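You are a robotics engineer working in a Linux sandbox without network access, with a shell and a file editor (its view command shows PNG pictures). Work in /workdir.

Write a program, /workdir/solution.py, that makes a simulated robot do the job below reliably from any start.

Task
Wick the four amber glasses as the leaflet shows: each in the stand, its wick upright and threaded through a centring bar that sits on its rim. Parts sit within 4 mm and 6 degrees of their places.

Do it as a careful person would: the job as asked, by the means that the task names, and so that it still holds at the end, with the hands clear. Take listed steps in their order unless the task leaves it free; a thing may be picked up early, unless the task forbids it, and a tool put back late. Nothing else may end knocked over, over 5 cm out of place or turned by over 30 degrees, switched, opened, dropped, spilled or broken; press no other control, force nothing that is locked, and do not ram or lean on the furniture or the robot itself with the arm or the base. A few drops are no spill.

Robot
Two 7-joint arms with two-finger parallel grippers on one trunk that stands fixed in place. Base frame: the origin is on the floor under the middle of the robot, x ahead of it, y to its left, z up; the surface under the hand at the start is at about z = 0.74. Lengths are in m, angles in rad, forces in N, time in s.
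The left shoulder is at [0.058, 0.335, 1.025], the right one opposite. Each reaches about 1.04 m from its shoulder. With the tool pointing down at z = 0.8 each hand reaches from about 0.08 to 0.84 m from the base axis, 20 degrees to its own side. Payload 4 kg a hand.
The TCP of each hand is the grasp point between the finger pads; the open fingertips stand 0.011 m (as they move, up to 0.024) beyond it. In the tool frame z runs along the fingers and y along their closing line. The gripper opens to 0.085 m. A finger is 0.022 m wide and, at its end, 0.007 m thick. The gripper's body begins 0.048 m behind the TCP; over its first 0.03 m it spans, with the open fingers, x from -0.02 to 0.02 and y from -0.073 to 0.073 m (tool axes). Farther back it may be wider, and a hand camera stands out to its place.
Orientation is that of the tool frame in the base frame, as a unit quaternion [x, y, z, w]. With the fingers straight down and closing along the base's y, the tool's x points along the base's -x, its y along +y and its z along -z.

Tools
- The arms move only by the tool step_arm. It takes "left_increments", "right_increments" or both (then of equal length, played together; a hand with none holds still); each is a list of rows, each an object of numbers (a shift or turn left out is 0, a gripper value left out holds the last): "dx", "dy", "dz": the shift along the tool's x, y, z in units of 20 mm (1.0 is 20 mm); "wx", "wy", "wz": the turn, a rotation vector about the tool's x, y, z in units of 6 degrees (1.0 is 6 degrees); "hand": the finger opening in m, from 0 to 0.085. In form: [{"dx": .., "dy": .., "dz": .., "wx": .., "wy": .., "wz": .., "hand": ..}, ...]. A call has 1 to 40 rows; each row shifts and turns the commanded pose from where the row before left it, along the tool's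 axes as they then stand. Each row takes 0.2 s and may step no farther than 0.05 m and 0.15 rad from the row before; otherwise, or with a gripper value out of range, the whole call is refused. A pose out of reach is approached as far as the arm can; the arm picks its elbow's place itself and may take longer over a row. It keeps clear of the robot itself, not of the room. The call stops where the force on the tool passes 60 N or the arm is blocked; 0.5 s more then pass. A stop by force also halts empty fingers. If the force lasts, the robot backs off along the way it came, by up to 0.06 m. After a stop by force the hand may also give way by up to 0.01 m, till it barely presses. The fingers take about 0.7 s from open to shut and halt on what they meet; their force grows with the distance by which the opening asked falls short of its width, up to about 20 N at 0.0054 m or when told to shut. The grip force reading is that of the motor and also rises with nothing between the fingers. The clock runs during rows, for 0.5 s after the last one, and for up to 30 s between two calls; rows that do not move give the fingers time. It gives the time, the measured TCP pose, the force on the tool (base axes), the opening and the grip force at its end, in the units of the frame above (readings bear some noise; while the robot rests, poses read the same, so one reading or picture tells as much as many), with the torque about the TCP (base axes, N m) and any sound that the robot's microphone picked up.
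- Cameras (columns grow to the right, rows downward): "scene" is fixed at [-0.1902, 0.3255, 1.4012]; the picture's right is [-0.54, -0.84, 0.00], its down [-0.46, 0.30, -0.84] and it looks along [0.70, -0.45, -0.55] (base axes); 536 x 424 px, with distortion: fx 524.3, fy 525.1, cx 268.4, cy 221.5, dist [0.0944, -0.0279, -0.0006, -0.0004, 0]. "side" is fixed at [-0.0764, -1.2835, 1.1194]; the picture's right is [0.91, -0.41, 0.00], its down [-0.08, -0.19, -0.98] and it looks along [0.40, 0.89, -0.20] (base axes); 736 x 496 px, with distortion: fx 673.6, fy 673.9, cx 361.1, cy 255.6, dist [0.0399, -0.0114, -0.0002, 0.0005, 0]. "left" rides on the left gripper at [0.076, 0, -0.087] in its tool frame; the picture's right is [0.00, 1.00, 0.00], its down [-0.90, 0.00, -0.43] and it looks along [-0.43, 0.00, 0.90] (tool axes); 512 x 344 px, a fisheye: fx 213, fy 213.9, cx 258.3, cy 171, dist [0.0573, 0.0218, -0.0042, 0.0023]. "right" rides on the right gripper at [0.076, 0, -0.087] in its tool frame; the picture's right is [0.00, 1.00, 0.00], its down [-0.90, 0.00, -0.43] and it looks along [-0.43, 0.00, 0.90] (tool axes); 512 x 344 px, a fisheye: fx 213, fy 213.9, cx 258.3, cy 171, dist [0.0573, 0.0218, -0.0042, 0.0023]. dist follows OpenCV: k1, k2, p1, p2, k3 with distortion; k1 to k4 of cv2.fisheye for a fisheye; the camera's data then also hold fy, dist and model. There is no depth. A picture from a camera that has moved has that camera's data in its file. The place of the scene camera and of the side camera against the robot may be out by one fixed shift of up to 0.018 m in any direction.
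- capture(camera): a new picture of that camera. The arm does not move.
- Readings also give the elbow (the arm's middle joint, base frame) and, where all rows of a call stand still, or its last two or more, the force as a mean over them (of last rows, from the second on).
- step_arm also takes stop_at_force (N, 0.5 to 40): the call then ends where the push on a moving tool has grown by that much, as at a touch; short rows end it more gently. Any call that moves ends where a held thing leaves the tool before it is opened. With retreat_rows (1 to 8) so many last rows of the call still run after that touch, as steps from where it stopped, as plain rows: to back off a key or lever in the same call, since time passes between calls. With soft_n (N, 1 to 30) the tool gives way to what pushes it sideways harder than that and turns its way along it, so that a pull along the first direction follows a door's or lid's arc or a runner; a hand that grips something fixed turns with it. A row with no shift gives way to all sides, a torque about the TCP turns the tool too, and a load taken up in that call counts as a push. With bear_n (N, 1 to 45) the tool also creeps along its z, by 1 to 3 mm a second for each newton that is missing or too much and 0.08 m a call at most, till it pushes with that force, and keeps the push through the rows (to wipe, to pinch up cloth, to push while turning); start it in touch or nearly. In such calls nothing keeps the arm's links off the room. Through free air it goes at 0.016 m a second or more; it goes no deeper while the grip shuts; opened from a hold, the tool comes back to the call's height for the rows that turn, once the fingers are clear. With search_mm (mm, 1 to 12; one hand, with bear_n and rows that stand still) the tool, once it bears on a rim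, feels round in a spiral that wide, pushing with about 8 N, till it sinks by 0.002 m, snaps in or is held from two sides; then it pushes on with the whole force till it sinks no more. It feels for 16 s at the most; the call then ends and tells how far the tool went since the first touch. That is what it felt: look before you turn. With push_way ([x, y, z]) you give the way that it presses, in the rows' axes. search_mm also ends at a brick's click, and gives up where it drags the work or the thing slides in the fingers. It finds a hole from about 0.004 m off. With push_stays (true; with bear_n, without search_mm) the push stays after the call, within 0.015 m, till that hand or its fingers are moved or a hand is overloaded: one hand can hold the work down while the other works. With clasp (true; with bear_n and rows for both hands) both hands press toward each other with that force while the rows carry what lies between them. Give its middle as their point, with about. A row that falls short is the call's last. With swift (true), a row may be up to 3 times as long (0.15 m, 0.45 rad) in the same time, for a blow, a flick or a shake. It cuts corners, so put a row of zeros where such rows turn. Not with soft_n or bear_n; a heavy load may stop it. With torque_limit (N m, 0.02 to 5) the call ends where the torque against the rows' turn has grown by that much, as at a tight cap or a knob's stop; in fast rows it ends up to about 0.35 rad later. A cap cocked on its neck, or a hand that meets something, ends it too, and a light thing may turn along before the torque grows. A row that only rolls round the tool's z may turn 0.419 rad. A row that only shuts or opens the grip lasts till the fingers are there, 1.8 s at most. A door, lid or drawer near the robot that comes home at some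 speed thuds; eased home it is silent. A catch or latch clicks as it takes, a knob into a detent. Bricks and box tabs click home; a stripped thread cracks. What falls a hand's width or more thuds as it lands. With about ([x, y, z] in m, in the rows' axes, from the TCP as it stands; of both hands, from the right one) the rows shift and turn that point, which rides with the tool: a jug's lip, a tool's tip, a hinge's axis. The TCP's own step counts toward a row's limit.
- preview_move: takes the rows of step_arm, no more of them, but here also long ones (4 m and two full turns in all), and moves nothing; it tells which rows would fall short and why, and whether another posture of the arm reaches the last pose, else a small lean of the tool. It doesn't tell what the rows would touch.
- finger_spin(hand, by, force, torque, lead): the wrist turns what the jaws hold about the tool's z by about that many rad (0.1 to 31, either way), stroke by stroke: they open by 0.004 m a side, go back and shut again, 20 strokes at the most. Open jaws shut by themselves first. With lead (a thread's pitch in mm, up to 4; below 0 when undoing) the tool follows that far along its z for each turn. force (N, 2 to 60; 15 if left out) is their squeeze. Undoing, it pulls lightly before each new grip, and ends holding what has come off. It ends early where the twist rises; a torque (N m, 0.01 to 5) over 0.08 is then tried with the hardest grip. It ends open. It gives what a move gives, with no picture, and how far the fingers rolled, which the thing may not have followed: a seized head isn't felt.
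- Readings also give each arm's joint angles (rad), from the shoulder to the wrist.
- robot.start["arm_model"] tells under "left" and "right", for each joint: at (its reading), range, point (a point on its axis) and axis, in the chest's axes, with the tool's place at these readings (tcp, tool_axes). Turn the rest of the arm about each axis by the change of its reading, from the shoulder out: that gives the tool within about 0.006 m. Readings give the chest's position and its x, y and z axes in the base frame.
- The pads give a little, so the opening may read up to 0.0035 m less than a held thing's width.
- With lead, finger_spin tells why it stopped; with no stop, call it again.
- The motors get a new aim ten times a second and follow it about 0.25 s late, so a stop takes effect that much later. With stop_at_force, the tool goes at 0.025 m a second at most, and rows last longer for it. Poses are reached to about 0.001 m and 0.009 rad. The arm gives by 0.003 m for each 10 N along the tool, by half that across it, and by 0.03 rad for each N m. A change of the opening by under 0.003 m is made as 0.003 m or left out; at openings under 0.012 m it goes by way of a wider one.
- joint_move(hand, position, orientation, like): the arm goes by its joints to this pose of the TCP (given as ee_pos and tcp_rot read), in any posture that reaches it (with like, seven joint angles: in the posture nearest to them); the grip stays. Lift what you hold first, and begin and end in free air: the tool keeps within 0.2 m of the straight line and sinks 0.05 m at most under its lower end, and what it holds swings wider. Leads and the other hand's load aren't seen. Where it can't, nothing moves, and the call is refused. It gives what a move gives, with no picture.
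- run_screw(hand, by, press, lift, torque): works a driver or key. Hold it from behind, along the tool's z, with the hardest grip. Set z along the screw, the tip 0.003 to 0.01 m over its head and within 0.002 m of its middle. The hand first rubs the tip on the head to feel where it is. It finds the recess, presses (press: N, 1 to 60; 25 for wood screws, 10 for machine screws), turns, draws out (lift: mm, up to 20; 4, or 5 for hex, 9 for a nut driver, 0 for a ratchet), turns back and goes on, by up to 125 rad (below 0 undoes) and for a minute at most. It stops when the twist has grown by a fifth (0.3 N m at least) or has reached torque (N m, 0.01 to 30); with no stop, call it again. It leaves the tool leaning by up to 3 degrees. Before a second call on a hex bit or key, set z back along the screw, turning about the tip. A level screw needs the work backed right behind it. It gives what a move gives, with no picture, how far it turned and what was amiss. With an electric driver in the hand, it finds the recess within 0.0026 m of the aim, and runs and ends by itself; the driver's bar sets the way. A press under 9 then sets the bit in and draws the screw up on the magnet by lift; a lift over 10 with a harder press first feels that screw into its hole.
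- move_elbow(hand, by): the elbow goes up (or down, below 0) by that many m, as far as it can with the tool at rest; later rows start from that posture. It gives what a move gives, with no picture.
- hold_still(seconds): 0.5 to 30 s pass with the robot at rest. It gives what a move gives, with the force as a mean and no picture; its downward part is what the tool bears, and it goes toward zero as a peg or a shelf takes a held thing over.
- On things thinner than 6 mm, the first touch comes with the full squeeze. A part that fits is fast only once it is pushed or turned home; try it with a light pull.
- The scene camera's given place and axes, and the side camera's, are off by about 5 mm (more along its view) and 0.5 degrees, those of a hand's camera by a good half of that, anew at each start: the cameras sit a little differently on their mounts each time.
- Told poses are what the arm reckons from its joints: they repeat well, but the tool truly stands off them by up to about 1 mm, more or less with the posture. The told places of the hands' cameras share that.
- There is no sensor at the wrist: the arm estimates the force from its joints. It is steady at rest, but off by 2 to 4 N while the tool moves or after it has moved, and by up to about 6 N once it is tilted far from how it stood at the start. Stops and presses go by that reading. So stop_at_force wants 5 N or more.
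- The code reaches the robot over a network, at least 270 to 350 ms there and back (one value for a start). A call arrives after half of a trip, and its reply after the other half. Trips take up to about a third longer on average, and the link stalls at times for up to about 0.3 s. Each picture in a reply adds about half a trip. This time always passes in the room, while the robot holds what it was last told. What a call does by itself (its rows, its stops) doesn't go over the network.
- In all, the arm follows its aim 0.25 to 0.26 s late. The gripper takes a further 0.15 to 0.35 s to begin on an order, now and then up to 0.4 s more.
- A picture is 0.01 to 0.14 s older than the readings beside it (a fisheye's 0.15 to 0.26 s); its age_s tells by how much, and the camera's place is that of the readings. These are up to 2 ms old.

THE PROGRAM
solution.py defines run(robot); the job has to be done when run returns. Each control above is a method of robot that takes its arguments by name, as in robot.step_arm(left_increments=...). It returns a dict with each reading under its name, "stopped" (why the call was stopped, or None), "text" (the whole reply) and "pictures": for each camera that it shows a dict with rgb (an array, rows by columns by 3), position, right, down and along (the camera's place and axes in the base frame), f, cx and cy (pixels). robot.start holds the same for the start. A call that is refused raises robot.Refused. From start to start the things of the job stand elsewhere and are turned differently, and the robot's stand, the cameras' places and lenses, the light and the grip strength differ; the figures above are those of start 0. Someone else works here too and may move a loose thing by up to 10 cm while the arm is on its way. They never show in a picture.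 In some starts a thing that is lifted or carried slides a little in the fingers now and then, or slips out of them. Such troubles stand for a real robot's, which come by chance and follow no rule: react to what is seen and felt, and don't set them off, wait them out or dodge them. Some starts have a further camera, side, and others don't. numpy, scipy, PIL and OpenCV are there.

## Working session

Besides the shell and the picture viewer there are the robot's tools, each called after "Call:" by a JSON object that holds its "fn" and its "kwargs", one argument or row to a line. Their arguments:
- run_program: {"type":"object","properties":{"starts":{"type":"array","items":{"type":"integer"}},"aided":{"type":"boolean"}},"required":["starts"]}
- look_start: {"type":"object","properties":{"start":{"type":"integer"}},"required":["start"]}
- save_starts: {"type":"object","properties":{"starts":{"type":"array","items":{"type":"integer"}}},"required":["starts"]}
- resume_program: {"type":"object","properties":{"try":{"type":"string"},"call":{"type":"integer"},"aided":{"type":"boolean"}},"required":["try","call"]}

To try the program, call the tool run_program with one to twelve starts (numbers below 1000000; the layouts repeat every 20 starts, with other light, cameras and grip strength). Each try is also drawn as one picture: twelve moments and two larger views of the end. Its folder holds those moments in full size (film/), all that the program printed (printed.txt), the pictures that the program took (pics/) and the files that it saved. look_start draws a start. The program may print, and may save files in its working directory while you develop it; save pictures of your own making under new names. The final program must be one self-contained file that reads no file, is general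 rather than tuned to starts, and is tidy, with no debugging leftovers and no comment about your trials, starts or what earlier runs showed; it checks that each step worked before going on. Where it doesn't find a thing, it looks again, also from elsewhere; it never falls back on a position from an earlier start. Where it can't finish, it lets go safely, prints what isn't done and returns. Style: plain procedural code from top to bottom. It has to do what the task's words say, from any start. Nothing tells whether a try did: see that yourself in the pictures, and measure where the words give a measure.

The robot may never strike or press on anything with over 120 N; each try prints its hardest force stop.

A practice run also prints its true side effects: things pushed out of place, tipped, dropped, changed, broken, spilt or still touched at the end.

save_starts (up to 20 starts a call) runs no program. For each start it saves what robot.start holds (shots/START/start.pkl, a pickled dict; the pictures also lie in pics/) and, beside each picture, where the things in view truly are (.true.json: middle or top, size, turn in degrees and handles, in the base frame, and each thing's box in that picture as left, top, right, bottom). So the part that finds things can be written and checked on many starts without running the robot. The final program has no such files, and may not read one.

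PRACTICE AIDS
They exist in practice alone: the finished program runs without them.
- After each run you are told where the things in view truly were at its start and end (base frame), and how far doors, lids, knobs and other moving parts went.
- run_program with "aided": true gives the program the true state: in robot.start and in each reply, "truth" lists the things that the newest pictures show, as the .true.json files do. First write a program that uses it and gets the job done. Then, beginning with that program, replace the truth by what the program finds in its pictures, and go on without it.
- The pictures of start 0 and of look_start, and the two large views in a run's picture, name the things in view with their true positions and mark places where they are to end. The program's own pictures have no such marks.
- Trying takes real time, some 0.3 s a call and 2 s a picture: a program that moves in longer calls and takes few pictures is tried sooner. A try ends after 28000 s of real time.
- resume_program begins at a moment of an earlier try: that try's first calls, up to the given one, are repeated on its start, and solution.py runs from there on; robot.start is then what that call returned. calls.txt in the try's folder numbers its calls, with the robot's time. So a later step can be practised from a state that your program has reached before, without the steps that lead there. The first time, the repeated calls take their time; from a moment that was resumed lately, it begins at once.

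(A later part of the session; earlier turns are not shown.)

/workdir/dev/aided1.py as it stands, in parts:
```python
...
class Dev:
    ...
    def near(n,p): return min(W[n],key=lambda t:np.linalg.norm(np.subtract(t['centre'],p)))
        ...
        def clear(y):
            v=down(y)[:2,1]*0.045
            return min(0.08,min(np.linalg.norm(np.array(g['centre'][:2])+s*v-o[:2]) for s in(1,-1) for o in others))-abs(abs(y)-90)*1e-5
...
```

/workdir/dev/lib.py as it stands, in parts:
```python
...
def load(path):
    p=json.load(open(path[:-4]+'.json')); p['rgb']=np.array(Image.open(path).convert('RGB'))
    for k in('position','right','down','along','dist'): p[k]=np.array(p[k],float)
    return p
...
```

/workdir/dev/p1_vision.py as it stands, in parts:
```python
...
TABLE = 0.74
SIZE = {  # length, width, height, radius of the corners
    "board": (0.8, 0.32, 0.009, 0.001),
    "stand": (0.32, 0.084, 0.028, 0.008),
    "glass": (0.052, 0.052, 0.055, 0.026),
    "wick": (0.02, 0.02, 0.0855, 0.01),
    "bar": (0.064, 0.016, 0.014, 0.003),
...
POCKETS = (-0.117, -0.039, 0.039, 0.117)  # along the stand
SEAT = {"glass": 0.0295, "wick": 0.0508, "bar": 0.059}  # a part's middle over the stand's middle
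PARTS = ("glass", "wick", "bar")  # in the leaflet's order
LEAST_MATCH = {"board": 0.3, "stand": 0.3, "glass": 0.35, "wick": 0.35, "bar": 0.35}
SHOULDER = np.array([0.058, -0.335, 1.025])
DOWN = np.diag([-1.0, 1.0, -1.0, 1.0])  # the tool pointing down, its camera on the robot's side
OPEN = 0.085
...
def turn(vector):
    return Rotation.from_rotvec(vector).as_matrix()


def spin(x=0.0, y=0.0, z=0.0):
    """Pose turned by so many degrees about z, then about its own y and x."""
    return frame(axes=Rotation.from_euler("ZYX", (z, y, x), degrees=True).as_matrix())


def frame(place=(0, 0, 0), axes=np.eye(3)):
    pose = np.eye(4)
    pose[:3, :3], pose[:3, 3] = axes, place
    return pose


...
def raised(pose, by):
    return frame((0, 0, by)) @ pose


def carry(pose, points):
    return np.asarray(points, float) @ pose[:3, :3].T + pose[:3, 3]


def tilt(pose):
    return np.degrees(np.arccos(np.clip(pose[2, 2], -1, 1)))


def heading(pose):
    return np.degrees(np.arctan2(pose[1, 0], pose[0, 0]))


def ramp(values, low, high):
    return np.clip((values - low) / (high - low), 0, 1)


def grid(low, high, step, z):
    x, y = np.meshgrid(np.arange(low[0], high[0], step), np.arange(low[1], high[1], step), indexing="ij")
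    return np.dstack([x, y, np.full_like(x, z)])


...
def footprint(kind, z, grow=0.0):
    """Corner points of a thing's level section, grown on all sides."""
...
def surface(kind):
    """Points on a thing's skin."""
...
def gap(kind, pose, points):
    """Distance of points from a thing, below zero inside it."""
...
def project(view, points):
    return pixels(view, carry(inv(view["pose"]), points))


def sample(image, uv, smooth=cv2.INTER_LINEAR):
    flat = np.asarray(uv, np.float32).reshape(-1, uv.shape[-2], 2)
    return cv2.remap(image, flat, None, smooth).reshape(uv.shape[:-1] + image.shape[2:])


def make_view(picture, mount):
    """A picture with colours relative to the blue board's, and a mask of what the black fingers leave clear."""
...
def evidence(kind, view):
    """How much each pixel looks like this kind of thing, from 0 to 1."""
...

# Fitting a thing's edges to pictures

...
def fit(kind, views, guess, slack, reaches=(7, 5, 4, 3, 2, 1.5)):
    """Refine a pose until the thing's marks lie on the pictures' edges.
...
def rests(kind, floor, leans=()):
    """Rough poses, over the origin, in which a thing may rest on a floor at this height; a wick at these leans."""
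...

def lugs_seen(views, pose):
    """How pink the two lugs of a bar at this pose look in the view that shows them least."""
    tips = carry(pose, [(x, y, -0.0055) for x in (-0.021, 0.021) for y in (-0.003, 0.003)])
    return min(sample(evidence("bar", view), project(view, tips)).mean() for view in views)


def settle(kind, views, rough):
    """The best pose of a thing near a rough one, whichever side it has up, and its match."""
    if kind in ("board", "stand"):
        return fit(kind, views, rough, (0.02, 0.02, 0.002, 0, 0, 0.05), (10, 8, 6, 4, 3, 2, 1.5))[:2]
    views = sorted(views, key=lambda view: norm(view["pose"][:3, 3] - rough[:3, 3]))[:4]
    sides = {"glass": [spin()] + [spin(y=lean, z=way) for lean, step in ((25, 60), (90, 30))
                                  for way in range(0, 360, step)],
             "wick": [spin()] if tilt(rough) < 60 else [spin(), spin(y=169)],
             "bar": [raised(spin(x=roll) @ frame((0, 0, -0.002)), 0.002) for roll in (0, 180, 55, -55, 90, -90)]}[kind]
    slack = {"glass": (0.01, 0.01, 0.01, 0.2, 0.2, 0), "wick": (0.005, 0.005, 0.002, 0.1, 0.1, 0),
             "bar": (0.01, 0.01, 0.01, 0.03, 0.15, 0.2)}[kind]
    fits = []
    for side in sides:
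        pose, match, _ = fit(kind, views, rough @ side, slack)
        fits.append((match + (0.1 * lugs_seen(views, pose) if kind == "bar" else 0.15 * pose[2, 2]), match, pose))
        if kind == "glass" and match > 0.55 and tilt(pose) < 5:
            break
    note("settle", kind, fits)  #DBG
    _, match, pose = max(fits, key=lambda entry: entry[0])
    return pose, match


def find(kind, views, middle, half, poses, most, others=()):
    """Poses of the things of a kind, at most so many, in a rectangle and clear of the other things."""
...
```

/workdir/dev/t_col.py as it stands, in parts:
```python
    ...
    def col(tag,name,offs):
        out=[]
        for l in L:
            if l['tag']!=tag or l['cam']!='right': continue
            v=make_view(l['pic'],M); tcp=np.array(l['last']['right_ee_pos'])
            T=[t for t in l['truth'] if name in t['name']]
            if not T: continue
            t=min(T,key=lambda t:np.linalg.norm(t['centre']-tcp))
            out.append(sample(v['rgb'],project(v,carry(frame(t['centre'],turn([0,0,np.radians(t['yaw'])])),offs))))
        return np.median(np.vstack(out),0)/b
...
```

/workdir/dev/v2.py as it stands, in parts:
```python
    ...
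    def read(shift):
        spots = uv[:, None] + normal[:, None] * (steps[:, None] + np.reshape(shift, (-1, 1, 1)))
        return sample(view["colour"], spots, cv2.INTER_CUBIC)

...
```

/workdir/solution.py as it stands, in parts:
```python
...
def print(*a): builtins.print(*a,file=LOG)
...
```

```bash
cd /workdir/dev; python - <<'E'
s=open('p1_vision.py').read()
a=s.index('def lugs_seen('); b=s.index('def settle(')
s=s[:a]+'''def bar_signs(views, pose):
    """A little extra match for a bar's pose if the lugs are pink and the top, where it shows, is plain."""
    lugs = carry(pose, [(x, y, -0.0055) for x in (-0.021, 0.021) for y in (-0.003, 0.003)])
    top = carry(pose, [[(side * x, y, 0.007) for x in np.arange(0.003, 0.027, 0.0015)]
                       for side in (-1, 1) for y in (-0.0035, 0.0035)])
    pink, plain = [], []
    for view in views:
        eye = carry(inv(pose), view["pose"][:3, 3])
        light = sample(view["colour"], project(view, top)).sum(-1) + 0.01
        pink.append(sample(evidence("bar", view), project(view, lugs)).mean())
        plain.append((eye[2] > 0.7 * norm(eye)) * (1 - 2 * ramp(np.abs(np.diff(light, 2)).mean() / light.mean(), 0.02, 0.05)))
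    return 0.1 * min(pink) + 0.08 * np.mean(plain)


'''+s[b:]
s=s.replace('0.1 * lugs_seen(views, pose) if','bar_signs(views, pose) if')
open('p1_vision.py','w').write(s)
E
cat > p2_motion.py <<'E'


# What is known: world["things"] lists each thing's kind, pose, pocket and whether it sits in its place

def new_thing(kind, pose, pocket=None, sits=False):
    return {"kind": kind, "pose": pose, "pocket": pocket, "sits": sits}


def things_of(world, *kinds):
    return [thing for thing in world["things"] if thing["kind"] in kinds]


def forget(world, things):
    world["things"] = [known for known in world["things"] if all(known is not thing for thing in things)]


def seat(world, kind, pocket):
    """Where a part belongs; a bar lies across the stand."""
    return things_of(world, "stand")[0]["pose"] @ frame((POCKETS[pocket], 0, SEAT[kind])) @ spin(z=90)


def missing(world):
    placed = [(thing["kind"], thing["pocket"]) for thing in world["things"] if thing["sits"]]
    return [(kind, pocket) for kind in PARTS for pocket in range(4) if (kind, pocket) not in placed]


def floor_under(world, points):
    """Height of the table, the board or the stand under these points."""
    floor = np.full(points.shape[:-1], TABLE)
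    for thing in things_of(world, "board", "stand"):
        middle = thing["pose"][2, 3]
        over = gap(thing["kind"], thing["pose"], points * (1, 1, 0) + (0, 0, middle)) < 0.001
        floor[over] = np.maximum(floor[over], middle + SIZE[thing["kind"]][2] / 2)
    return floor


def obstacles(world, near, but=None):
    """Points on the things that stand on the board near some places."""
    skins = [carry(thing["pose"], surface(thing["kind"])) for thing in things_of(world, "stand", *PARTS) if thing is not but]
    points = np.vstack(skins + [np.zeros((0, 3))])
    inside = (points > near.min(0) - 0.3) & (points < near.max(0) + 0.3)
    return points[inside.all(1)]


# The hand's shape and the arm's reach

def hand(world):
    readings = world["readings"]
    return frame(readings["right_ee_pos"], Rotation.from_quat(readings["right_tcp_rot"]).as_matrix())


def fingertip(opening):
    return np.interp(opening, (0, 0.04, 0.064, OPEN), (0.024, 0.0226, 0.018, 0.011))


def hand_boxes(narrow, wide):
    """Low and high corners of boxes that hold the hand's one half at any opening between two."""
    tip, back, inner, outer = fingertip(narrow), fingertip(wide), narrow / 2, wide / 2
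    return np.array([[(-0.011, inner, back - 0.02), (0.011, outer + 0.008, tip)],
                     [(-0.011, inner, back - 0.038), (0.011, outer + 0.013, tip - 0.02)],
                     [(-0.016, inner, back - 0.06), (0.016, outer + 0.031, tip - 0.038)],
                     [(-0.025, -0.075, -0.08), (0.025, 0.075, -0.046)],
                     [(-0.05, -0.065, -0.37), (0.05, 0.065, -0.078)],
                     [(0.03, -0.03, -0.13), (0.1, 0.03, -0.07)]])


def hand_corners(tools, boxes):
    corners = [(x, side * y, z) for box in boxes for x in box[:, 0] for y in box[:, 1] for z in box[:, 2] for side in (1, -1)]
    return np.array(corners) @ tools[:, :3, :3].transpose(0, 2, 1) + tools[:, None, :3, 3]


def clearances(world, tools, boxes, but=None):
    """For each tool pose, the hand's distance from the floor and from the things."""
    corners = hand_corners(tools, boxes)
    local = (obstacles(world, tools[:, :3, 3], but) - tools[:, None, :3, 3]) @ tools[:, :3, :3]
    local[..., 1] = np.abs(local[..., 1])
    rooms = [np.maximum(low - local, local - high).max(2).min(1, initial=1) for low, high in boxes]
    return (corners[..., 2] - floor_under(world, corners)).min(1), np.min(rooms, axis=0)


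def posture(tools):
    """Tool poses as the arm has to take them: lean (a rotation vector), turn about the vertical,
    the last joint's roll from the middle of its range, and the wrist's place from the shoulder."""
    rotation = Rotation.from_matrix((tools @ DOWN)[..., :3, :3])
    wrist = tools[..., :3, 3] - 0.31 * tools[..., :3, 2] - SHOULDER
    middle = np.arctan2(wrist[..., 1], wrist[..., 0]) - 2.6
    quat = rotation.as_quat()
    roll = (2 * np.arctan2(quat[..., 2], quat[..., 3]) - middle + np.pi) % (2 * np.pi) - np.pi
    lean = rotation * Rotation.from_rotvec(np.multiply.outer(middle + roll, (0, 0, -1)))
    return lean.as_rotvec(), middle + roll, roll, wrist


def strain(world, tools, boxes):
    """How awkward tool poses are: for the arm, and for being near the leaflet behind the board."""
    lean, yaw, roll, wrist = posture(tools)
    lean, span = norm(lean, axis=1), norm(wrist, axis=1)
    twist = np.abs(roll) + 0.5 * lean
    cost = (lean ** 2 + 0.5 * ramp(span, 0.63, 0.71) + 0.5 * ramp(span, 0.32, 0.26) + 0.5 * ramp(twist, 2.2, 2.75)
            + 0.04 * np.abs(yaw - posture(hand(world))[1]))
    for board in things_of(world, "board"):
        corners = hand_corners(tools, boxes)
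        back = carry(board["pose"], footprint("board", 0))[:, 0].max()
        cost += 3 * ramp((corners[..., 0] - 0.3 * (corners[..., 2] - TABLE)).max(1), back + 0.02, back + 0.12)
    return np.where((span > 0.26) & (span < 0.71) & (twist < 2.75) & (lean < 1.2) & (wrist[:, 0] > 0.11), cost, np.inf)


# Moving

def path(start, goal, step):
    """Poses on the way from one to another; it bends round the shoulder where the arm cannot fold so tightly."""
    leans, yaws, _, _ = posture(np.array([start, goal]))
    shift, lean, yaw = goal[:3, 3] - start[:3, 3], leans[1] - leans[0], yaws[1] - yaws[0]
    count = int(max((norm(shift) + 0.2 * norm(lean)) / step, (abs(yaw) + norm(lean)) / 0.14)) + 1
    poses = np.array([frame(start[:3, 3] + share * shift,
                            turn(leans[0] + share * lean) @ turn((0, 0, yaws[0] + share * yaw))) @ DOWN
                      for share in np.arange(count + 1) / count])
    wrist = posture(poses)[3]
    fold = np.sqrt(np.maximum(0.255 ** 2 - wrist[:, 2] ** 2, 0)) / norm(wrist[:, :2], axis=1)
    poses[1:, :2, 3] += (wrist[:, :2] * np.maximum(fold - 1, 0)[:, None])[1:]
    return poses


def play(robot, world, rows, **stops):
    """Play rows on the right arm. Gives True after a touch that was asked for; any other stop is trouble."""
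    for first in range(0, len(rows), 40):
        world["readings"] = robot.step_arm(right_increments=rows[first:first + 40], **stops)
        note("play", world, len(rows), stops)  #DBG
        stopped = world["readings"]["stopped"]
        if stopped and "left the tool" in stopped:
            world["held"] = None
        if stopped and "as was asked" not in stopped:
            raise RuntimeError(stopped)
        if stopped:
            return True
    return False


def move(robot, world, goal, opening=None, touch=None):
    """Move the tool to a pose; with touch, slowly and only until it meets that force."""
    poses, rows = path(hand(world), goal, 0.004 if touch else 0.028), []
    for step in inv(poses[:-1]) @ poses[1:]:
        units = np.r_[step[:3, 3] / 0.02, Rotation.from_matrix(step[:3, :3]).as_rotvec(degrees=True) / 6]
        rows.append(dict(zip(("dx", "dy", "dz", "wx", "wy", "wz"), units.tolist())))
    if opening is not None:
        rows[0]["hand"] = opening
    note("goal", goal)  #DBG
    touched = play(robot, world, rows, stop_at_force=touch) if touch else play(robot, world, rows + [{"dx": 0.0}] * 2)
    off = inv(goal) @ hand(world)
    if not touched and (norm(off[:3, 3]) > 0.006 or Rotation.from_matrix(off[:3, :3]).magnitude() > 0.06):
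        raise RuntimeError("the arm fell short of its goal")


def set_fingers(robot, world, opening):
    play(robot, world, [{"dx": 0.0, "hand": float(opening)}] * 3)


def is_clear(world, tools, boxes):
    """Whether the hand, and what it holds, pass the things at these poses with room to spare."""
    if np.min(clearances(world, tools, boxes)) < 0.012:
        return False
    if world["held"] is None:
        return True
    kind, points = world["held"]["kind"], obstacles(world, tools[:, :3, 3])
    for pose in raised(tools @ world["held"]["pose"], -0.012):
        skin = carry(pose, surface(kind))
        if min((skin[:, 2] - floor_under(world, skin)).min(), gap(kind, pose, points).min(initial=1)) < 0.01:
            return False
    return True


def hover(robot, world, goal, opening=None):
    """Rise as far as it takes to pass over the things, and go to a goal or straight above it."""
    start, width = hand(world), world["readings"]["right_width"]
    boxes = hand_boxes(*sorted((width, opening or width)))
    for height in np.arange(min(start[2, 3], goal[2, 3]), 1.06, 0.008):
        up, over = (raised(pose, max(height - pose[2, 3], 0)) for pose in (start, goal))
        if is_clear(world, path(up, over, 0.015), boxes):
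            break
    if up[2, 3] > start[2, 3]:
        move(robot, world, up)
    move(robot, world, over, opening)


# Looking

def snap(robot):
    return robot.capture(camera="right")["pictures"]["right"]


def look_at(robot, world, place, yaws, distance=0.08):
    """A picture of a place from above, with the open hand turned about as one of the yaws says."""
    away = np.degrees(np.arctan2(*(place - SHOULDER)[1::-1]))
    tools, costs = [], []
    for yaw in yaws:
        for off in (0, -20, 20, -45, 45):
            for lean in (0, -15, 15, -30, 30, -45):
                for back in (0, 0.025, 0.05, 0.08):
                    tools.append(frame(place) @ spin(y=lean, z=away) @ spin(z=yaw + off - away) @ DOWN
                                 @ frame((0, 0, -distance - back)))
                    costs.append(abs(off) / 40 + 8 * back)
    tools, boxes = np.array(tools), hand_boxes(OPEN, OPEN)
    costs += strain(world, tools, boxes) + 100 * (np.min(clearances(world, tools, boxes), axis=0) < 0.015)
    if costs.min() > 100:
        raise RuntimeError("a place is out of the hand's sight")
    hover(robot, world, tools[np.argmin(costs)], OPEN)
    return snap(robot)


def two_views(robot, world, place, yaw):
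    """Views of a place with the hand along a yaw, or against it, and then across it."""
    return [make_view(look_at(robot, world, place, (way, way + 180)), world["mount"]) for way in (yaw, yaw + 90)]


def calibrate(robot, world):
    """Find how the camera truly sits on the hand, from five views of the stand."""
    stand = things_of(world, "stand")[0]
    views = []
    for yaw, lean in ((180, 0), (-90, 0), (-90, 25), (-30, 0), (-30, -25)):
        hover(robot, world, frame((*stand["pose"][:2, 3], 0.88)) @ spin(y=lean, z=yaw) @ DOWN)
        views.append(make_view(snap(robot), np.eye(4)))
    slack = [0.01, 0.01, 0.002, 0, 0, 0.05] + [0.004] * 3 + [0.007] * 3
    pose, match, mount = fit("stand", views, stand["pose"], slack, (8, 6, 5, 4, 3, 2, 2, 1.5, 1.5))
    note("calibrate", match, pose, mount)  #DBG
    if match < LEAST_MATCH["stand"]:
        raise RuntimeError("the stand is not where it was seen")
    stand["pose"], world["mount"], world["calibrated"] = pose, mount, True


def follow_stand(world, views):
    """Measure the stand again, and move what is in it along."""
    stand = things_of(world, "stand")[0]
    pose, match, _ = fit("stand", views, stand["pose"], (0.005, 0.005, 0.0002, 0, 0, 0.02))
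    note("stand", match, pose)  #DBG
    if match < LEAST_MATCH["stand"]:
        raise RuntimeError("the stand is not where it was seen")
    for thing in world["things"]:
        if thing["pocket"] is not None:
            thing["pose"] = pose @ inv(stand["pose"]) @ thing["pose"]
    stand["pose"] = pose


def sits_right(kind, off):
    """Whether a part, at this pose relative to its place, is well within the task's limits."""
    turned = abs((heading(off) + 90) % 180 - 90) if kind == "bar" else 0
    return norm(off[:3, 3]) < 0.003 and tilt(off) < 5 and turned < 4.5


def inspect(robot, world, pocket):
    """Look into a pocket from two sides, and note what is there and whether it sits right."""
    yaw = heading(things_of(world, "stand")[0]["pose"])
    yaw += 90 * round((np.degrees(posture(hand(world))[1]) - yaw) / 90)
    views = two_views(robot, world, seat(world, "bar", pocket)[:3, 3], yaw)
    follow_stand(world, views)
    middle = seat(world, "glass", pocket)[:3, 3]
    forget(world, [thing for thing in things_of(world, *PARTS) if norm((thing["pose"][:3, 3] - middle)[:2]) < 0.03])
    for kind in PARTS:
        place = seat(world, kind, pocket)
        pose, match = settle(kind, views, place)
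        if match <= LEAST_MATCH[kind]:
            poses = rests(kind, place[2, 3] - SIZE[kind][2] / 2, (0, 10, 20, 30))
            pose = (find(kind, views, middle, 0.02, poses, 1) + [None])[0]
        note("inspect", kind, pocket, match, pose, place)  #DBG
        if pose is not None and norm((pose[:3, 3] - middle)[:2]) < 0.03:
            world["things"].append(new_thing(kind, pose, pocket, sits_right(kind, inv(place) @ pose)))
        elif kind == "glass":
            break


def survey(robot, world, attempt):
    """Find the board, the stand and all parts anew, from other places at each attempt."""
    pictures = []
    for number, y in enumerate(np.linspace(-0.52, 0.2, 6) + 0.03 * (attempt % 3 - 1)):
        place = np.array([0.38 + 0.12 * ((number + attempt) % 2), y, TABLE])
        pictures.append(look_at(robot, world, place, [(180, 180, -90)[attempt % 3]], 0.24))
    views = [make_view(picture, world["mount"]) for picture in pictures]
    things, floor = [], TABLE
    for kind in ("board", "stand"):
        found = find(kind, views, (0.47, -0.15), (0.22, 0.3), rests(kind, floor), 1)
        if not found:
            raise RuntimeError(f"the {kind} is not in sight")
        things.append(new_thing(kind, found[0]))
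        floor += SIZE[kind][2]
    world["things"] = things
    if not world["calibrated"]:
        calibrate(robot, world)
        views = [make_view(picture, world["mount"]) for picture in pictures]
    board, stand = (thing["pose"][:3, 3] for thing in things)
    things[0]["pose"] = fit("board", views, things[0]["pose"], (0.005, 0.005, 0, 0, 0, 0.02))[0]
    for pocket in range(4):
        inspect(robot, world, pocket)
    on_board = TABLE + SIZE["board"][2]
    for kinds, middle, half, heights, masked in ((("glass", "bar"), board, (0.22, 0.52), (on_board,), True),
                                                 (("wick",), board, (0.15, 0.39), (on_board,), True),
                                                 (("wick",), board, (0.2, 0.5), (TABLE,), True),
                                                 (PARTS, stand, (0.06, 0.18), (floor, stand[2] + 0.057), False)):
        for kind in kinds:
            lacking = 4 - len(things_of(world, kind))
            if lacking > 0:
                poses = [pose for height in heights for pose in rests(kind, height, (0, 96))]
                others = things_of(world, "stand", *PARTS) if masked else things_of(world, kind)
                world["things"] += [new_thing(kind, pose) for pose in find(kind, views, middle, half, poses, lacking, others)]
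    note("survey", world)  #DBG


# Choosing a grip

def grips(kind):
    """Ways to grip a part: the tool's pose in its frame, its width between the fingers, and a cost."""
    styles = {  # turn about the part's z, height gripped, depth of the fingertips, width, leans, cost
        "glass": [(0, 0.005, 0.012, 0.051, (0, 15, 30, 45, 65), 0)],
        "wick": [(0, 0.027, 0.012, 0.003, (0, 15, 30), 0), (0, 0.035, 0.004, 0.003, (0, 15, 30), 0.5),
                 (0, 0, 0.004, 0.003, (45, 65), 0.5)],
        "bar": [(0, 0.0025, 0.004, 0.016, (0, 12, 25), 0), (90, 0.0025, 0.004, 0.064, range(0, 181, 5), 1)],
    }[kind]
    return [(frame((0, 0, height)) @ spin(y=lean, z=way) @ DOWN @ frame((0, 0, depth - fingertip(width))), width, cost)
            for way, height, depth, width, leans, cost in styles for lean in {*leans, *(-lean for lean in leans)}]


def alike(kind, poses):
    """All poses that look the same as these."""
    return np.array([pose @ spin(z=way) for pose in poses for way in range(0, 360, 180 if kind == "bar" else 15)])


def easiest(world, tools, width, spare, but=None):
    """The easiest of some tool poses, lifted just clear of the floor if need be, and its cost."""
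    boxes = hand_boxes(width, width + spare)
    costs = strain(world, tools, boxes)
    if np.isinf(costs).all():
        return tools[0], np.inf
    tools, costs = tools[np.isfinite(costs)], costs[np.isfinite(costs)]
    lift = np.maximum(0.0005 - clearances(world, tools, boxes, but)[0], 0)
    tools[:, 2, 3] += lift
    room = clearances(world, tools, boxes, but)[1]
    costs = np.where((lift < 0.0075) & (room > 0.001), costs + 150 * lift + ramp(room, 0.012, 0), np.inf)
    return tools[np.argmin(costs)], costs.min()


def goals(world, thing, pocket):
    """Lists of poses to bring a part to, the best first: its place in a pocket; upright on a free spot
    of the board; a bar on its side there, which is half of turning it over."""
    kind = thing["kind"]
    if pocket is not None:
        yield alike(kind, [seat(world, kind, pocket)]), pocket
    board = things_of(world, "board")[0]["pose"]
    top = board[2, 3] + SIZE["board"][2] / 2
    spots = grid(board[:2, 3] - (0.1, 0.34), board[:2, 3] + (0.11, 0.3), 0.02, top + 0.01).reshape(-1, 3)
    room = np.min([gap(other["kind"], other["pose"], spots) for other in things_of(world, "stand", *PARTS)
                   if other is not thing], axis=0)
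    merit = 3 * np.minimum(room, 0.07) - 0.3 * np.abs(norm((spots - SHOULDER)[:, :2], axis=1) - 0.42)
    spots = spots[np.argsort(-merit)[:9:4]] - (0, 0, 0.01)
    for rolls in [(0,), (90, -90, 105, -105)][:2 if kind == "bar" else 1]:
        poses = [spin(x=roll, z=way) for roll in rolls for way in range(0, 360, 20)]
        yield np.array([raised(frame(spot) @ pose, -carry(pose, surface(kind))[:, 2].min())
                        for pose in poses for spot in spots]), None


def plan(world, thing, pocket):
    """The easiest grip for the best goal that a part can be brought to: its cost, tool pose and width."""
    picks = []
    for grip, width, price in grips(thing["kind"]):
        tool, cost = easiest(world, alike(thing["kind"], [thing["pose"]]) @ grip, width, 0.014, thing)
        if cost < np.inf:
            picks.append((price + cost, tool, width, grip))
    for rank, (poses, _) in enumerate(goals(world, thing, pocket)):
        best = (np.inf, None, None)
        for cost, tool, width, grip in sorted(picks, key=lambda pick: pick[0]):
            if cost < best[0]:
                cost += easiest(world, poses @ grip, width, 0.01, thing)[1]
                best = min(best, (cost, tool, width), key=lambda entry: entry[0])
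        if best[0] < np.inf:
            return (best[0] + 10 * rank, *best[1:])
    return np.inf, None, None


# Handling

def pick_up(robot, world, thing, pocket):
    """Look at a part from two sides and grip it in a way that suits its goal."""
    kind, place = thing["kind"], thing["pose"][:3, 3]
    tool = plan(world, thing, pocket)[1]
    views = two_views(robot, world, place, np.degrees(posture(hand(world) if tool is None else tool)[1]) - 90)
    rough = thing["pose"] if kind == "wick" else frame(place) @ spin(z=heading(thing["pose"]))
    pose, match = settle(kind, views, rough)
    last_match = fit(kind, views[-1:], pose, [0.001] * 3, (2, 1.5))[1]
    note("close", kind, match, last_match, pose)  #DBG
    if min(match, last_match) < LEAST_MATCH[kind]:
        raise RuntimeError(f"a {kind} is not where it was seen")
    thing["pose"] = pose
    _, tool, width = plan(world, thing, pocket)
    note("plan", _, tool, width)  #DBG
    if tool is None:
        raise RuntimeError(f"a {kind} lies where it cannot be gripped")
    hover(robot, world, tool, width + 0.014)
    move(robot, world, tool, touch=8)
    if hand(world)[2, 3] > tool[2, 3] + 0.003:
        raise RuntimeError(f"the fingers met something on the way to a {kind}")
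    set_fingers(robot, world, max(width - 0.007, 0))
    if not max(width - 0.004, 0.0015) < world["readings"]["right_width"] < width + 0.004:
        raise RuntimeError(f"the fingers did not close on the {kind}")
    poses = inv(hand(world)) @ alike(kind, [pose])
    world["held"] = new_thing(kind, poses[np.argmax(poses[:, 1, 1])])
    forget(world, [thing])


def see_held(world, view):
    """Measure how the held part sits between the fingers, where it may have slid."""
    held, tool = world["held"], hand(world)
    closing = np.abs(held["pose"][1, :3])
    slack = np.r_[0.0005 + 0.004 * (1 - closing), 0.01 + 0.06 * closing]
    fits = []
    for x, z in ((0, 0), (0, 0.007), (0, 0.014), (0, 0.021), (0.006, 0.003), (-0.006, 0.003), (0.012, 0), (-0.012, 0)):
        pose, match, _ = fit(held["kind"], [view], tool @ frame((x, 0, z)) @ held["pose"], slack)
        fits.append((match - 3 * np.hypot(x, z), match, pose))
    _, match, pose = max(fits, key=lambda entry: entry[0])
    note("held", held, tool, fits, match, pose)  #DBG
    if match < 0.25:
        raise RuntimeError(f"the {held['kind']} is not seen between the fingers")
    held["pose"] = inv(tool) @ pose


def placing(world, pocket):
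    """The tool pose that sets the held part down at the best of its goals, and the pocket if it is that."""
    held, width = world["held"], world["readings"]["right_width"]
    for poses, into in goals(world, held, pocket):
        tool, cost = easiest(world, poses @ inv(held["pose"]), width, 0.01)
        if cost < np.inf:
            return tool, into
    raise RuntimeError(f"there is no way to set the {held['kind']} down")


def release(robot, world):
    held = world["held"]
    world["things"].append(new_thing(held["kind"], hand(world) @ held["pose"]))
    world["held"] = None
    set_fingers(robot, world, min(world["readings"]["right_width"] + 0.011, OPEN))


def set_down(robot, world, pocket):
    """Bring the held part to a pocket, or else to a free spot, and let go of it once it rests there."""
    kind = world["held"]["kind"]
    tool, pocket = placing(world, pocket)
    for _ in range(3):
        hover(robot, world, tool)
        if pocket is None:
            break
        view = make_view(snap(robot), world["mount"])
        follow_stand(world, [view])
        see_held(world, view)
        tool, pocket = placing(world, pocket)
        if norm((tool - hand(world))[:2, 3]) < 0.005:
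            break
    entry = raised(tool, hand(world)[2, 3] - tool[2, 3])
    for wick in things_of(world, "wick"):
        if kind == "bar" and pocket is not None and wick["pocket"] == pocket:
            tip = carry(wick["pose"], (0, 0, SIZE["wick"][2] / 2))
            entry = frame(tip + (0, 0, 0.008) - seat(world, "bar", pocket)[:3, 3]) @ tool
    move(robot, world, entry)
    move(robot, world, raised(tool, -0.004), touch=8 if kind == "glass" else 5)
    note("down", world, tool)  #DBG
    if pocket is not None and hand(world)[2, 3] > tool[2, 3] + 0.004:
        raise RuntimeError(f"the {kind} did not go down to its place")
    release(robot, world)
    return pocket


def fill(robot, world, kind, pocket):
    """Work on one place until a part sits right in it."""
    for _ in range(6):
        if (kind, pocket) not in missing(world):
            return
        there = [thing for thing in things_of(world, *PARTS[PARTS.index(kind):]) if thing["pocket"] == pocket]
        loose = [thing for thing in things_of(world, kind) if thing["pocket"] is None]
        if not there + loose:
            raise RuntimeError(f"a {kind} is not in sight")
        if there:
            thing = max(there, key=lambda thing: PARTS.index(thing["kind"]))
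        else:
            middle = seat(world, kind, pocket)[:3, 3]
            thing = min(loose, key=lambda thing: plan(world, thing, pocket)[0] + 5 * norm(thing["pose"][:3, 3] - middle))
        goal = pocket if thing["kind"] == kind else None
        note("fill", kind, pocket, thing)  #DBG
        pick_up(robot, world, thing, goal)
        if set_down(robot, world, goal) is not None:
            inspect(robot, world, pocket)
    raise RuntimeError(f"a {kind} does not sit right")


def let_go(robot, world):
    """After trouble: put down what is held, and take the hand clear."""
    if world["held"] is not None:
        try:
            set_down(robot, world, None)
        except (RuntimeError, robot.Refused):
            if world["held"] is not None:
                move(robot, world, raised(hand(world), TABLE - hand(world)[2, 3]), touch=6)
                release(robot, world)
    set_fingers(robot, world, min(world["readings"]["right_width"] + 0.011, OPEN))
    move(robot, world, raised(hand(world), max(0.93 - hand(world)[2, 3], 0)))


def run(robot):
    world = {"readings": robot.start, "mount": np.eye(4), "calibrated": False, "things": [], "held": None}
    park = frame((0.52, 0.33, 1.4)) @ spin(y=55, z=180) @ DOWN
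    robot.joint_move(hand="left", position=park[:3, 3].tolist(), like=[0, 0, 0, 1.1, 0, 1.1, 0],
                     orientation=Rotation.from_matrix(park[:3, :3]).as_quat().tolist())
    world["readings"] = robot.joint_move(hand="right", position=[0.47, -0.42, 1.02], orientation=[1, 0, 0, 0],
                                         like=[-0.2, 0.35, 0, 1.6, 0, 1.2, 0.2])
    for attempt in range(12):
        try:
            if attempt > 0:
                let_go(robot, world)
            survey(robot, world, attempt)
            for kind in PARTS:
                loose = [thing["pose"][:3, 3] for thing in things_of(world, kind) if thing["pocket"] is None]
                for pocket in sorted(range(4), key=lambda p: -sum(norm(seat(world, kind, p)[:3, 3] - at) for at in loose)):
                    fill(robot, world, kind, pocket)
            for pocket in range(4):
                inspect(robot, world, pocket)
            if not missing(world):
                break
        except (RuntimeError, robot.Refused) as trouble:
            print("Starting over:", trouble)
            note("trouble", trouble)  #DBG
    let_go(robot, world)
    print("Not done:", ", ".join(f"{kind} {pocket + 1}" for kind, pocket in missing(world)) or "nothing")
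E
cat > p3_debug.py <<'E'


import pickle as _pickle, time as _time, traceback as _tb
np.set_printoptions(precision=1, suppress=True, linewidth=200)
_F = None; _PICS = []; _N = [0]; _GOAL = [None]
def _p(P): return 'None' if P is None else '(%.4f %.4f %.4f t%.0f h%.0f)' % (*P[:3, 3], tilt(P), heading(P))
def _t(T):
    lean, yaw, roll, wrist = posture(T)
    return '(%.4f %.4f %.4f yaw%.0f lean%.0f)' % (*T[:3, 3], np.degrees(yaw), np.degrees(norm(lean)))
def _w(*a):
    if _F: print(*a, file=_F, flush=True)
def note(what, *a):
    if what == 'goal': _GOAL[0] = a[0]
    elif what == 'play':
        w, n, stops = a; r = w['readings']; T = hand(w); G = _GOAL[0]; _GOAL[0] = None
        extra = {k: str(v)[:110] for k, v in r.items() if 'out of reach' in k or k == 'heard' or (k == 'stopped' and v)}
        _w('   m%d' % _N[0], n, _t(T), 'err', (T[:3, 3] - G[:3, 3]) * 1e3 if G is not None else '', 'w', r['right_width'], 'F', r['right_wrist_force'], 'q', np.array(r['right_joint angles']), 't%.0f' % r['clock'], extra or '')
    elif what == 'settle': _w('      settle', a[0], ' '.join('%.2f/%.2f/t%.0f' % (f[0], f[1], tilt(f[2])) for f in sorted(a[1], key=lambda f: -f[0])[:3]))
    elif what == 'find': _w('      find', a[0], '%.2f %.2f' % a[1:3], _p(a[3]))
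    elif what == 'calibrate': _w('CAL %.2f' % a[0], _p(a[1]), a[2][:3, 3] * 1e3, Rotation.from_matrix(a[2][:3, :3]).as_rotvec() * 1e3); _PICS.append(('mount', a[2]))
    elif what == 'stand': _w('      stand %.2f' % a[0], _p(a[1]))
    elif what == 'inspect':
        kind, pocket, match, pose, place = a
        off = None if pose is None else inv(place) @ pose
        _w('  INSPECT', kind, pocket, '%.2f' % match, _p(pose), '' if off is None else 'off %s t%.1f h%.1f %s' % (off[:3, 3] * 1e3, tilt(off), heading(off), 'ok' if sits_right(kind, off) else 'BAD'))
    elif what == 'survey':
        for t in a[0]['things']: _w('SURVEY', t['kind'], _p(t['pose']), t['pocket'], t['sits'])
    elif what == 'close': _w('  CLOSE', a[0], '%.2f %.2f' % a[1:3], _p(a[3]))
    elif what == 'plan': _w('  PLAN %.2f' % a[0], _t(a[1]) if a[1] is not None else None, a[2])
    elif what == 'held':
        held, tool, fits, match, pose = a; new = inv(tool) @ pose
        _w('  HELD', held['kind'], '%.2f' % match, 'slid', (new[:3, 3] - held['pose'][:3, 3]) * 1e3, np.degrees(Rotation.from_matrix(new[:3, :3] @ held['pose'][:3, :3].T).as_rotvec()), _p(pose), ' '.join('%.2f' % f[1] for f in fits))
        _PICS.append(('held', held['kind'], held['pose'].copy(), tool))
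    elif what == 'down': _w('  DOWN', (hand(a[0])[:3, 3] - a[1][:3, 3]) * 1e3, _p(hand(a[0]) @ a[0]['held']['pose']))
    elif what == 'fill': _w('FILL', a[0], a[1], a[2]['kind'], _p(a[2]['pose']), 'cpu %.0f' % _time.process_time())
    elif what == 'trouble': _w('TROUBLE', a[0])
class _Robot:
    def __init__(s, r): s.r = r; s.start = r.start; s.Refused = r.Refused
    def __getattr__(s, name):
        def call(**k):
            out = getattr(s.r, name)(**k); _N[0] += 1
            if name == 'capture':
                _PICS.append(('pic', _N[0], dict(out['pictures'][k['camera']]), out.get('truth'))); _w('      pic', _N[0])
            if name == 'joint_move': _w('joint_move', out[k['hand'] + '_ee_pos'], out[k['hand'] + '_joint angles'], out[k['hand'] + '_elbow'], out['stopped'])
            return out
        return call
_run = run
def run(robot):
    global _F
    _F = open('dev_log.txt', 'w')
    try: _run(_Robot(robot))
    except BaseException: _w(_tb.format_exc()); raise
    finally: _w('END cpu %.0f' % _time.process_time()); _pickle.dump(_PICS, open('log.pkl', 'wb')); _F.close()
E
cat > build.sh <<'E'
#!/bin/bash
# build.sh dev|final
cd /workdir/dev
if [ "$1" = final ]; then cat p1_vision.py p2_motion.py | grep -v '#DBG' > ../solution.py
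else cat p1_vision.py p2_motion.py p3_debug.py > ../solution.py; fi
cat p1_vision.py p2_motion.py p3_debug.py > sol.py
python -c "import ast;ast.parse(open('/workdir/solution.py').read())"; wc -l ../solution.py
E
chmod +x build.sh; ./build.sh dev
cat > t_plan.py <<'E'
import sys,json,glob,time; sys.path.insert(0,'/workdir/dev')
from sol import *
import sol
K={'amber glass':'glass','long wick':'wick','centring bar':'bar','pouring stand':'stand','blue work board':'board'}
def truth(s):
    out={}
    for f in glob.glob(f'/workdir/shots/{s}/pics/*.true.json'):
        T=json.load(open(f)); T=T if isinstance(T,list) else T.get('things',T)
        for t in T:
            if t['name'] in K: out[tuple(t['centre'])]=t
    return list(out.values())
def mk(s):
    w={'readings':{'right_ee_pos':[.45,-.2,.9],'right_tcp_rot':Rotation.from_matrix((spin(z=-90)@DOWN)[:3,:3]).as_quat(),'right_width':.085},'things':[],'held':None}
    for t in truth(s): w['things'].append(new_thing(K[t['name']],frame(t['centre'])@spin(z=t['yaw'],x=180 if t['tilt']>90 else 0)))
    return w
if __name__=='__main__':
  for s in map(int,sys.argv[1:] or range(20)):
    w=mk(s); out=[]; t0=time.time()
    for kind in PARTS:
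        loose=[t['pose'][:3,3] for t in things_of(w,kind)]
        for p in sorted(range(4),key=lambda p:-sum(norm(seat(w,kind,p)[:3,3]-a) for a in loose)):
          for _ in range(4):
            L=[t for t in things_of(w,kind) if t['pocket'] is None]
            if not L: out.append('none'); break
            th=min(L,key=lambda t:plan(w,t,p)[0]+5*norm(t['pose'][:3,3]-seat(w,kind,p)[:3,3])); c,tool,width=plan(w,th,p)
            if tool is None: out.append('FAIL '+sol._p(th['pose'])); break
            P=inv(tool)@alike(kind,[th['pose']]); w['held']=new_thing(kind,P[np.argmax(P[:,1,1])]); forget(w,[th]); w['readings']['right_width']=width
            t2,into=placing(w,p); a,b=posture(tool),posture(t2)
            out.append('%s%.1f:%.0f/%.0f>%.0f/%.0f%s'%(kind[0].upper() if width==.064 else kind[0],c,np.degrees(a[1]),np.degrees(norm(a[0])),np.degrees(b[1]),np.degrees(norm(b[0])),'' if into is not None else ' aside t%.0f'%tilt(t2@w['held']['pose'])))
            w['things'].append(new_thing(kind,t2@w['held']['pose'],into,into is not None)); w['held']=None
            if into is not None: break
    print(s,'%.0fs'%(time.time()-t0),' '.join(out))
E
python t_plan.py
```

```text
971 ../solution.py
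0 14s g0.3:-96/0>-90/0 g0.3:-85/0>-90/0 g0.3:-95/0>-90/0 g0.6:-91/0>-90/0 w0.3:-90/0>-90/0 w0.3:-90/0>-90/0 w0.3:-90/0>-90/0 w0.3:-90/0>-90/0 b1.3:-46/12>-0/12 b1.0:-167/12>-180/12 b0.9:-170/0>-180/0 b0.9:-56/0>-180/0
1 13s g0.3:-91/0>-90/0 g0.3:-94/0>-90/0 g0.4:-88/0>-90/0 g1.0:-125/15>-75/15 w0.3:-90/0>-90/0 w0.3:-90/0>-90/0 w0.3:-90/0>-90/0 w0.3:-90/0>-90/0 b0.9:-78/0>0/0 b1.5:-119/12>-180/12 b0.9:-97/0>-180/0 b1.0:-55/12>-180/12
2 13s g0.3:-87/0>-90/0 g0.3:-85/0>-90/0 g0.6:-84/0>-90/0 g0.7:-94/0>-90/0 w0.3:-90/0>-90/0 w0.3:-90/0>-90/0 w0.3:-90/0>-90/0 w0.3:-90/0>-90/0 b0.9:-13/0>0/0 b0.9:-92/0>0/0 b0.9:-82/0>-180/0 b2.0:-55/12>-180/12
3 14s g0.3:-94/0>-90/0 g0.3:-88/0>-90/0 g0.3:-89/0>-90/0 g0.7:-84/0>-90/0 w0.3:-90/0>-90/0 w0.3:-90/0>-90/0 w0.3:-90/0>-90/0 w0.3:-90/0>-90/0 b0.9:-87/0>0/0 b0.9:-54/0>-180/0 b0.9:-80/0>-180/0 b1.8:-45/12>-180/12
4 13s g0.3:-86/0>-90/0 g0.8:-78/0>-90/0 g0.6:-87/0>-90/0 g1.1:-127/15>-75/15 w0.3:-90/0>-90/0 w0.3:-90/0>-90/0 w0.3:-90/0>-90/0 w0.3:-90/0>-90/0 b0.9:-15/0>0/0 b0.9:-22/0>-180/0 b0.9:-144/0>-180/0 b0.9:-68/0>-180/0
5 14s g0.3:-93/0>-90/0 g0.3:-90/0>-90/0 g0.5:-25/0>-90/0 g0.6:-87/0>-90/0 w0.3:-90/0>-90/0 w0.3:-90/0>-90/0 w0.3:-90/0>-90/0 w0.3:-90/0>-90/0 b0.9:-91/0>0/0 b1.2:-149/12>-180/12 b1.0:-222/0>-180/0 b1.0:-209/0>-180/0
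6 10s g0.3:-93/0>-90/0 g0.3:-94/0>-90/0 g0.3:-88/0>-90/0 g0.5:-87/0>-90/0 w0.3:-90/0>-90/0 w0.3:-90/0>-90/0 w0.3:-90/0>-90/0 w0.3:-90/0>-90/0 b0.9:-99/0>0/0 b1.3:-161/25>-180/25 b1.1:-128/12>-180/12 b1.8:-85/0>-180/0
7 11s g0.3:-90/0>-90/0 g0.3:-95/0>-90/0 g0.6:-75/0>-90/0 g0.8:6/15>-60/15 w0.3:-90/0>-90/0 w0.3:-90/0>-90/0 w0.3:-90/0>-90/0 w0.3:-90/0>-90/0 b1.2:-72/12>0/12 b0.9:-145/0>-180/0 b1.3:-219/25>-180/25 b0.9:-143/0>-180/0
8 10s g0.3:-84/0>-90/0 g0.3:-85/0>-90/0 g0.3:-89/0>-90/0 g0.4:-92/0>-90/0 w0.3:-90/0>-90/0 w0.3:-90/0>-90/0 w0.3:-90/0>-90/0 w0.3:-90/0>-90/0 b0.9:-23/0>0/0 b1.2:-168/12>-180/12 b1.1:-156/12>-180/12 b0.9:-113/0>-180/0
9 11s g0.3:-92/0>-90/0 g0.3:-91/0>-90/0 g0.3:-91/0>-90/0 g0.7:-120/15>-75/15 w0.3:-90/0>-90/0 w0.3:-90/0>-90/0 w0.3:-90/0>-90/0 w0.3:-90/0>-90/0 b1.0:-100/12>-180/12 b0.9:-75/0>-180/0 b1.6:-78/12>-180/12 B1.8:-203/20>-90/20
10 10s g0.3:-86/0>-90/0 g0.3:-91/0>-90/0 g0.3:-93/0>-90/0 g0.5:-89/0>-90/0 w0.3:-90/0>-90/0 w0.3:-90/0>-90/0 w0.3:-90/0>-90/0 w0.3:-90/0>-90/0 b1.1:-67/12>-180/12 b1.0:-43/12>-180/12 b1.5:-104/25>-180/25 b1.8:-134/12>-180/12
11 8s g0.3:-84/0>-90/0 g0.7:-137/15>-60/15 g0.4:-92/0>-90/0 g0.9:-122/15>-75/15 w0.3:-90/0>-90/0 w0.3:-90/0>-90/0 w0.3:-90/0>-90/0 w0.3:-90/0>-90/0 b0.9:-91/0>0/0 b0.9:-16/0>-180/0 b0.9:-59/0>-180/0 b0.9:-180/0>-180/0
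12 7s g0.3:-96/0>-90/0 g0.4:-90/0>-90/0 g0.3:-86/0>-90/0 g1.0:-125/15>-75/15 w0.3:-90/0>-90/0 w0.3:-90/0>-90/0 w0.3:-90/0>-90/0 w0.3:-90/0>-90/0 b0.9:-52/0>0/0 b1.0:-204/0>0/0 b1.6:-83/0>-180/0 b1.1:-58/12>-180/12
13 7s g0.3:-93/0>-90/0 g0.3:-94/0>-90/0 g0.7:-90/0>-90/0 g0.8:-128/15>-75/15 w0.3:-90/0>-90/0 w0.3:-90/0>-90/0 w0.3:-90/0>-90/0 w0.3:-90/0>-90/0 b0.9:-26/0>-180/0 b0.9:-44/0>-180/0 b0.9:-167/0>-180/0 b1.2:-47/12>-180/12
14 7s g0.3:-86/0>-90/0 g0.3:-89/0>-90/0 g0.4:-90/0>-90/0 g0.8:-140/15>-75/15 w0.3:-90/0>-90/0 w0.3:-90/0>-90/0 w0.3:-90/0>-90/0 w0.3:-90/0>-90/0 b0.9:-170/0>-180/0 b1.5:-92/12>-180/12 b0.9:-66/0>-180/0 b1.6:-41/12>-180/12
15 7s g0.3:-53/0>-90/0 g0.3:-83/0>-90/0 g0.3:-87/0>-90/0 g0.9:13/15>-60/15 w0.3:-90/0>-90/0 w0.3:-90/0>-90/0 w0.3:-90/0>-90/0 w0.3:-90/0>-90/0 b0.9:-65/0>-180/0 b1.0:-205/0>0/0 b1.6:-93/25>-180/25 b1.8:-75/12>-180/12
16 7s g0.6:-92/0>-90/0 g0.3:-83/0>-90/0 g0.6:-7/0>-90/0 g0.3:-87/0>-90/0 w0.3:-90/0>-90/0 w0.3:-90/0>-90/0 w0.3:-90/0>-90/0 w0.3:-90/0>-90/0 b0.9:-130/0>-180/0 b1.0:-119/12>-180/12 b1.1:-84/12>-180/12 b1.0:-207/0>-180/0
17 7s g0.3:-148/0>-90/0 g0.3:-94/0>-90/0 g0.3:-84/0>-90/0 g0.8:-124/15>-75/15 w0.3:-90/0>-90/0 w0.3:-90/0>-90/0 w0.3:-90/0>-90/0 w0.3:-90/0>-90/0 b1.0:-48/12>0/12 b1.0:-202/0>-180/0 b1.0:-199/0>-180/0 b0.9:-187/0>-180/0
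18 9s g0.3:-88/0>-90/0 g0.3:-89/0>-90/0 g0.3:-97/0>-90/0 g0.7:-102/15>-75/15 w0.3:-90/0>-90/0 w0.3:-90/0>-90/0 w0.3:-90/0>-90/0 w0.3:-90/0>-90/0 b1.2:-110/12>-180/12 b0.9:-79/0>0/0 b0.9:-92/0>-180/0 B23.8:-168/45>-90/30 aside t105 B3.9:-90/40>-270/65
19 8s g0.3:-90/0>-90/0 g0.3:-83/0>-90/0 g0.4:-42/0>-90/0 g0.7:-93/0>-90/0 w0.3:-90/0>-90/0 w0.3:-90/0>-90/0 w0.3:-90/0>-90/0 w0.3:-90/0>-90/0 b0.9:-80/0>0/0 b1.2:-157/0>0/0 b1.0:-87/12>-180/12 B23.0:-167/35>-90/40 aside t105 B21.0:-90/0>-90/0 aside t105 B3.5:-90/40>-90/65
```

```bash
cd /workdir/dev; python - <<'E'
s=open('p2_motion.py').read()
s=s.replace("ramp(room, 0.012, 0), np.inf)","ramp(room, 0.008, -0.002), np.inf)")
s=s.replace('''    return [(frame((0, 0, height)) @ spin(y=lean, z=way) @ DOWN @ frame((0, 0, depth - fingertip(width))), width, cost)
            for way''','''    return [(frame((0, 0, height)) @ spin(y=lean, z=way) @ DOWN @ frame((0, 0, depth - fingertip(width))),
             width, cost + min(abs(lean) / 50, 0.5))
            for way''')
open('p2_motion.py','w').write(s)
E
./build.sh dev; python t_plan.py 0 6 9 15 18 19
```

```text
972 ../solution.py
0 6s g0.0:-96/0>-90/0 g0.0:-85/0>-90/0 g0.0:-95/0>-90/0 g0.3:-91/0>-90/0 w0.0:-90/0>-90/0 w0.0:-90/0>-90/0 w0.0:-90/0>-90/0 w0.0:-90/0>-90/0 b1.1:-46/0>0/0 b1.0:-167/12>-180/12 b0.7:-170/0>-180/0 b0.7:-56/0>-180/0
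6 6s g0.0:-93/0>-90/0 g0.0:-94/0>-90/0 g0.0:-88/0>-90/0 g0.2:-87/0>-90/0 w0.0:-90/0>-90/0 w0.0:-90/0>-90/0 w0.0:-90/0>-90/0 w0.0:-90/0>-90/0 b0.6:-99/0>0/0 b0.9:-128/0>0/0 b1.3:-161/12>-180/12 b1.5:-85/0>-180/0
9 6s g0.0:-92/0>-90/0 g0.0:-91/0>-90/0 g0.0:-91/0>-90/0 g0.5:-90/0>-90/0 w0.0:-90/0>-90/0 w0.0:-90/0>-90/0 w0.0:-90/0>-90/0 w0.0:-90/0>-90/0 b0.8:-100/0>-180/0 b0.7:-75/0>-180/0 b1.4:-78/0>-180/0 B1.9:-203/20>-90/20
15 6s g0.0:-53/0>-90/0 g0.0:-83/0>-90/0 g0.0:-87/0>-90/0 g0.9:13/15>-60/15 w0.0:-90/0>-90/0 w0.0:-90/0>-90/0 w0.0:-90/0>-90/0 w0.0:-90/0>-90/0 b0.7:-65/0>-180/0 b0.7:-205/0>0/0 b1.6:-75/0>-180/0 B2.0:-183/20>-90/20
18 8s g0.0:-88/0>-90/0 g0.0:-89/0>-90/0 g0.0:-97/0>-90/0 g0.4:-87/0>-90/0 w0.0:-90/0>-90/0 w0.0:-90/0>-90/0 w0.0:-90/0>-90/0 w0.0:-90/0>-90/0 b1.2:-110/12>-180/12 b0.6:-79/0>0/0 b0.6:-92/0>-180/0 B24.3:-168/45>-90/30 aside t105 B4.1:-90/40>-270/65
19 7s g0.0:-90/0>-90/0 g0.0:-83/0>-90/0 g0.1:-42/0>-90/0 g0.4:-93/0>-90/0 w0.0:-90/0>-90/0 w0.0:-90/0>-90/0 w0.0:-90/0>-90/0 w0.0:-90/0>-90/0 b0.6:-80/0>0/0 b0.7:-157/0>0/0 b0.9:-87/0>-180/0 B23.5:-167/35>-90/40 aside t105 B21.5:-90/0>-90/0 aside t105 B3.7:-90/40>-90/65
```

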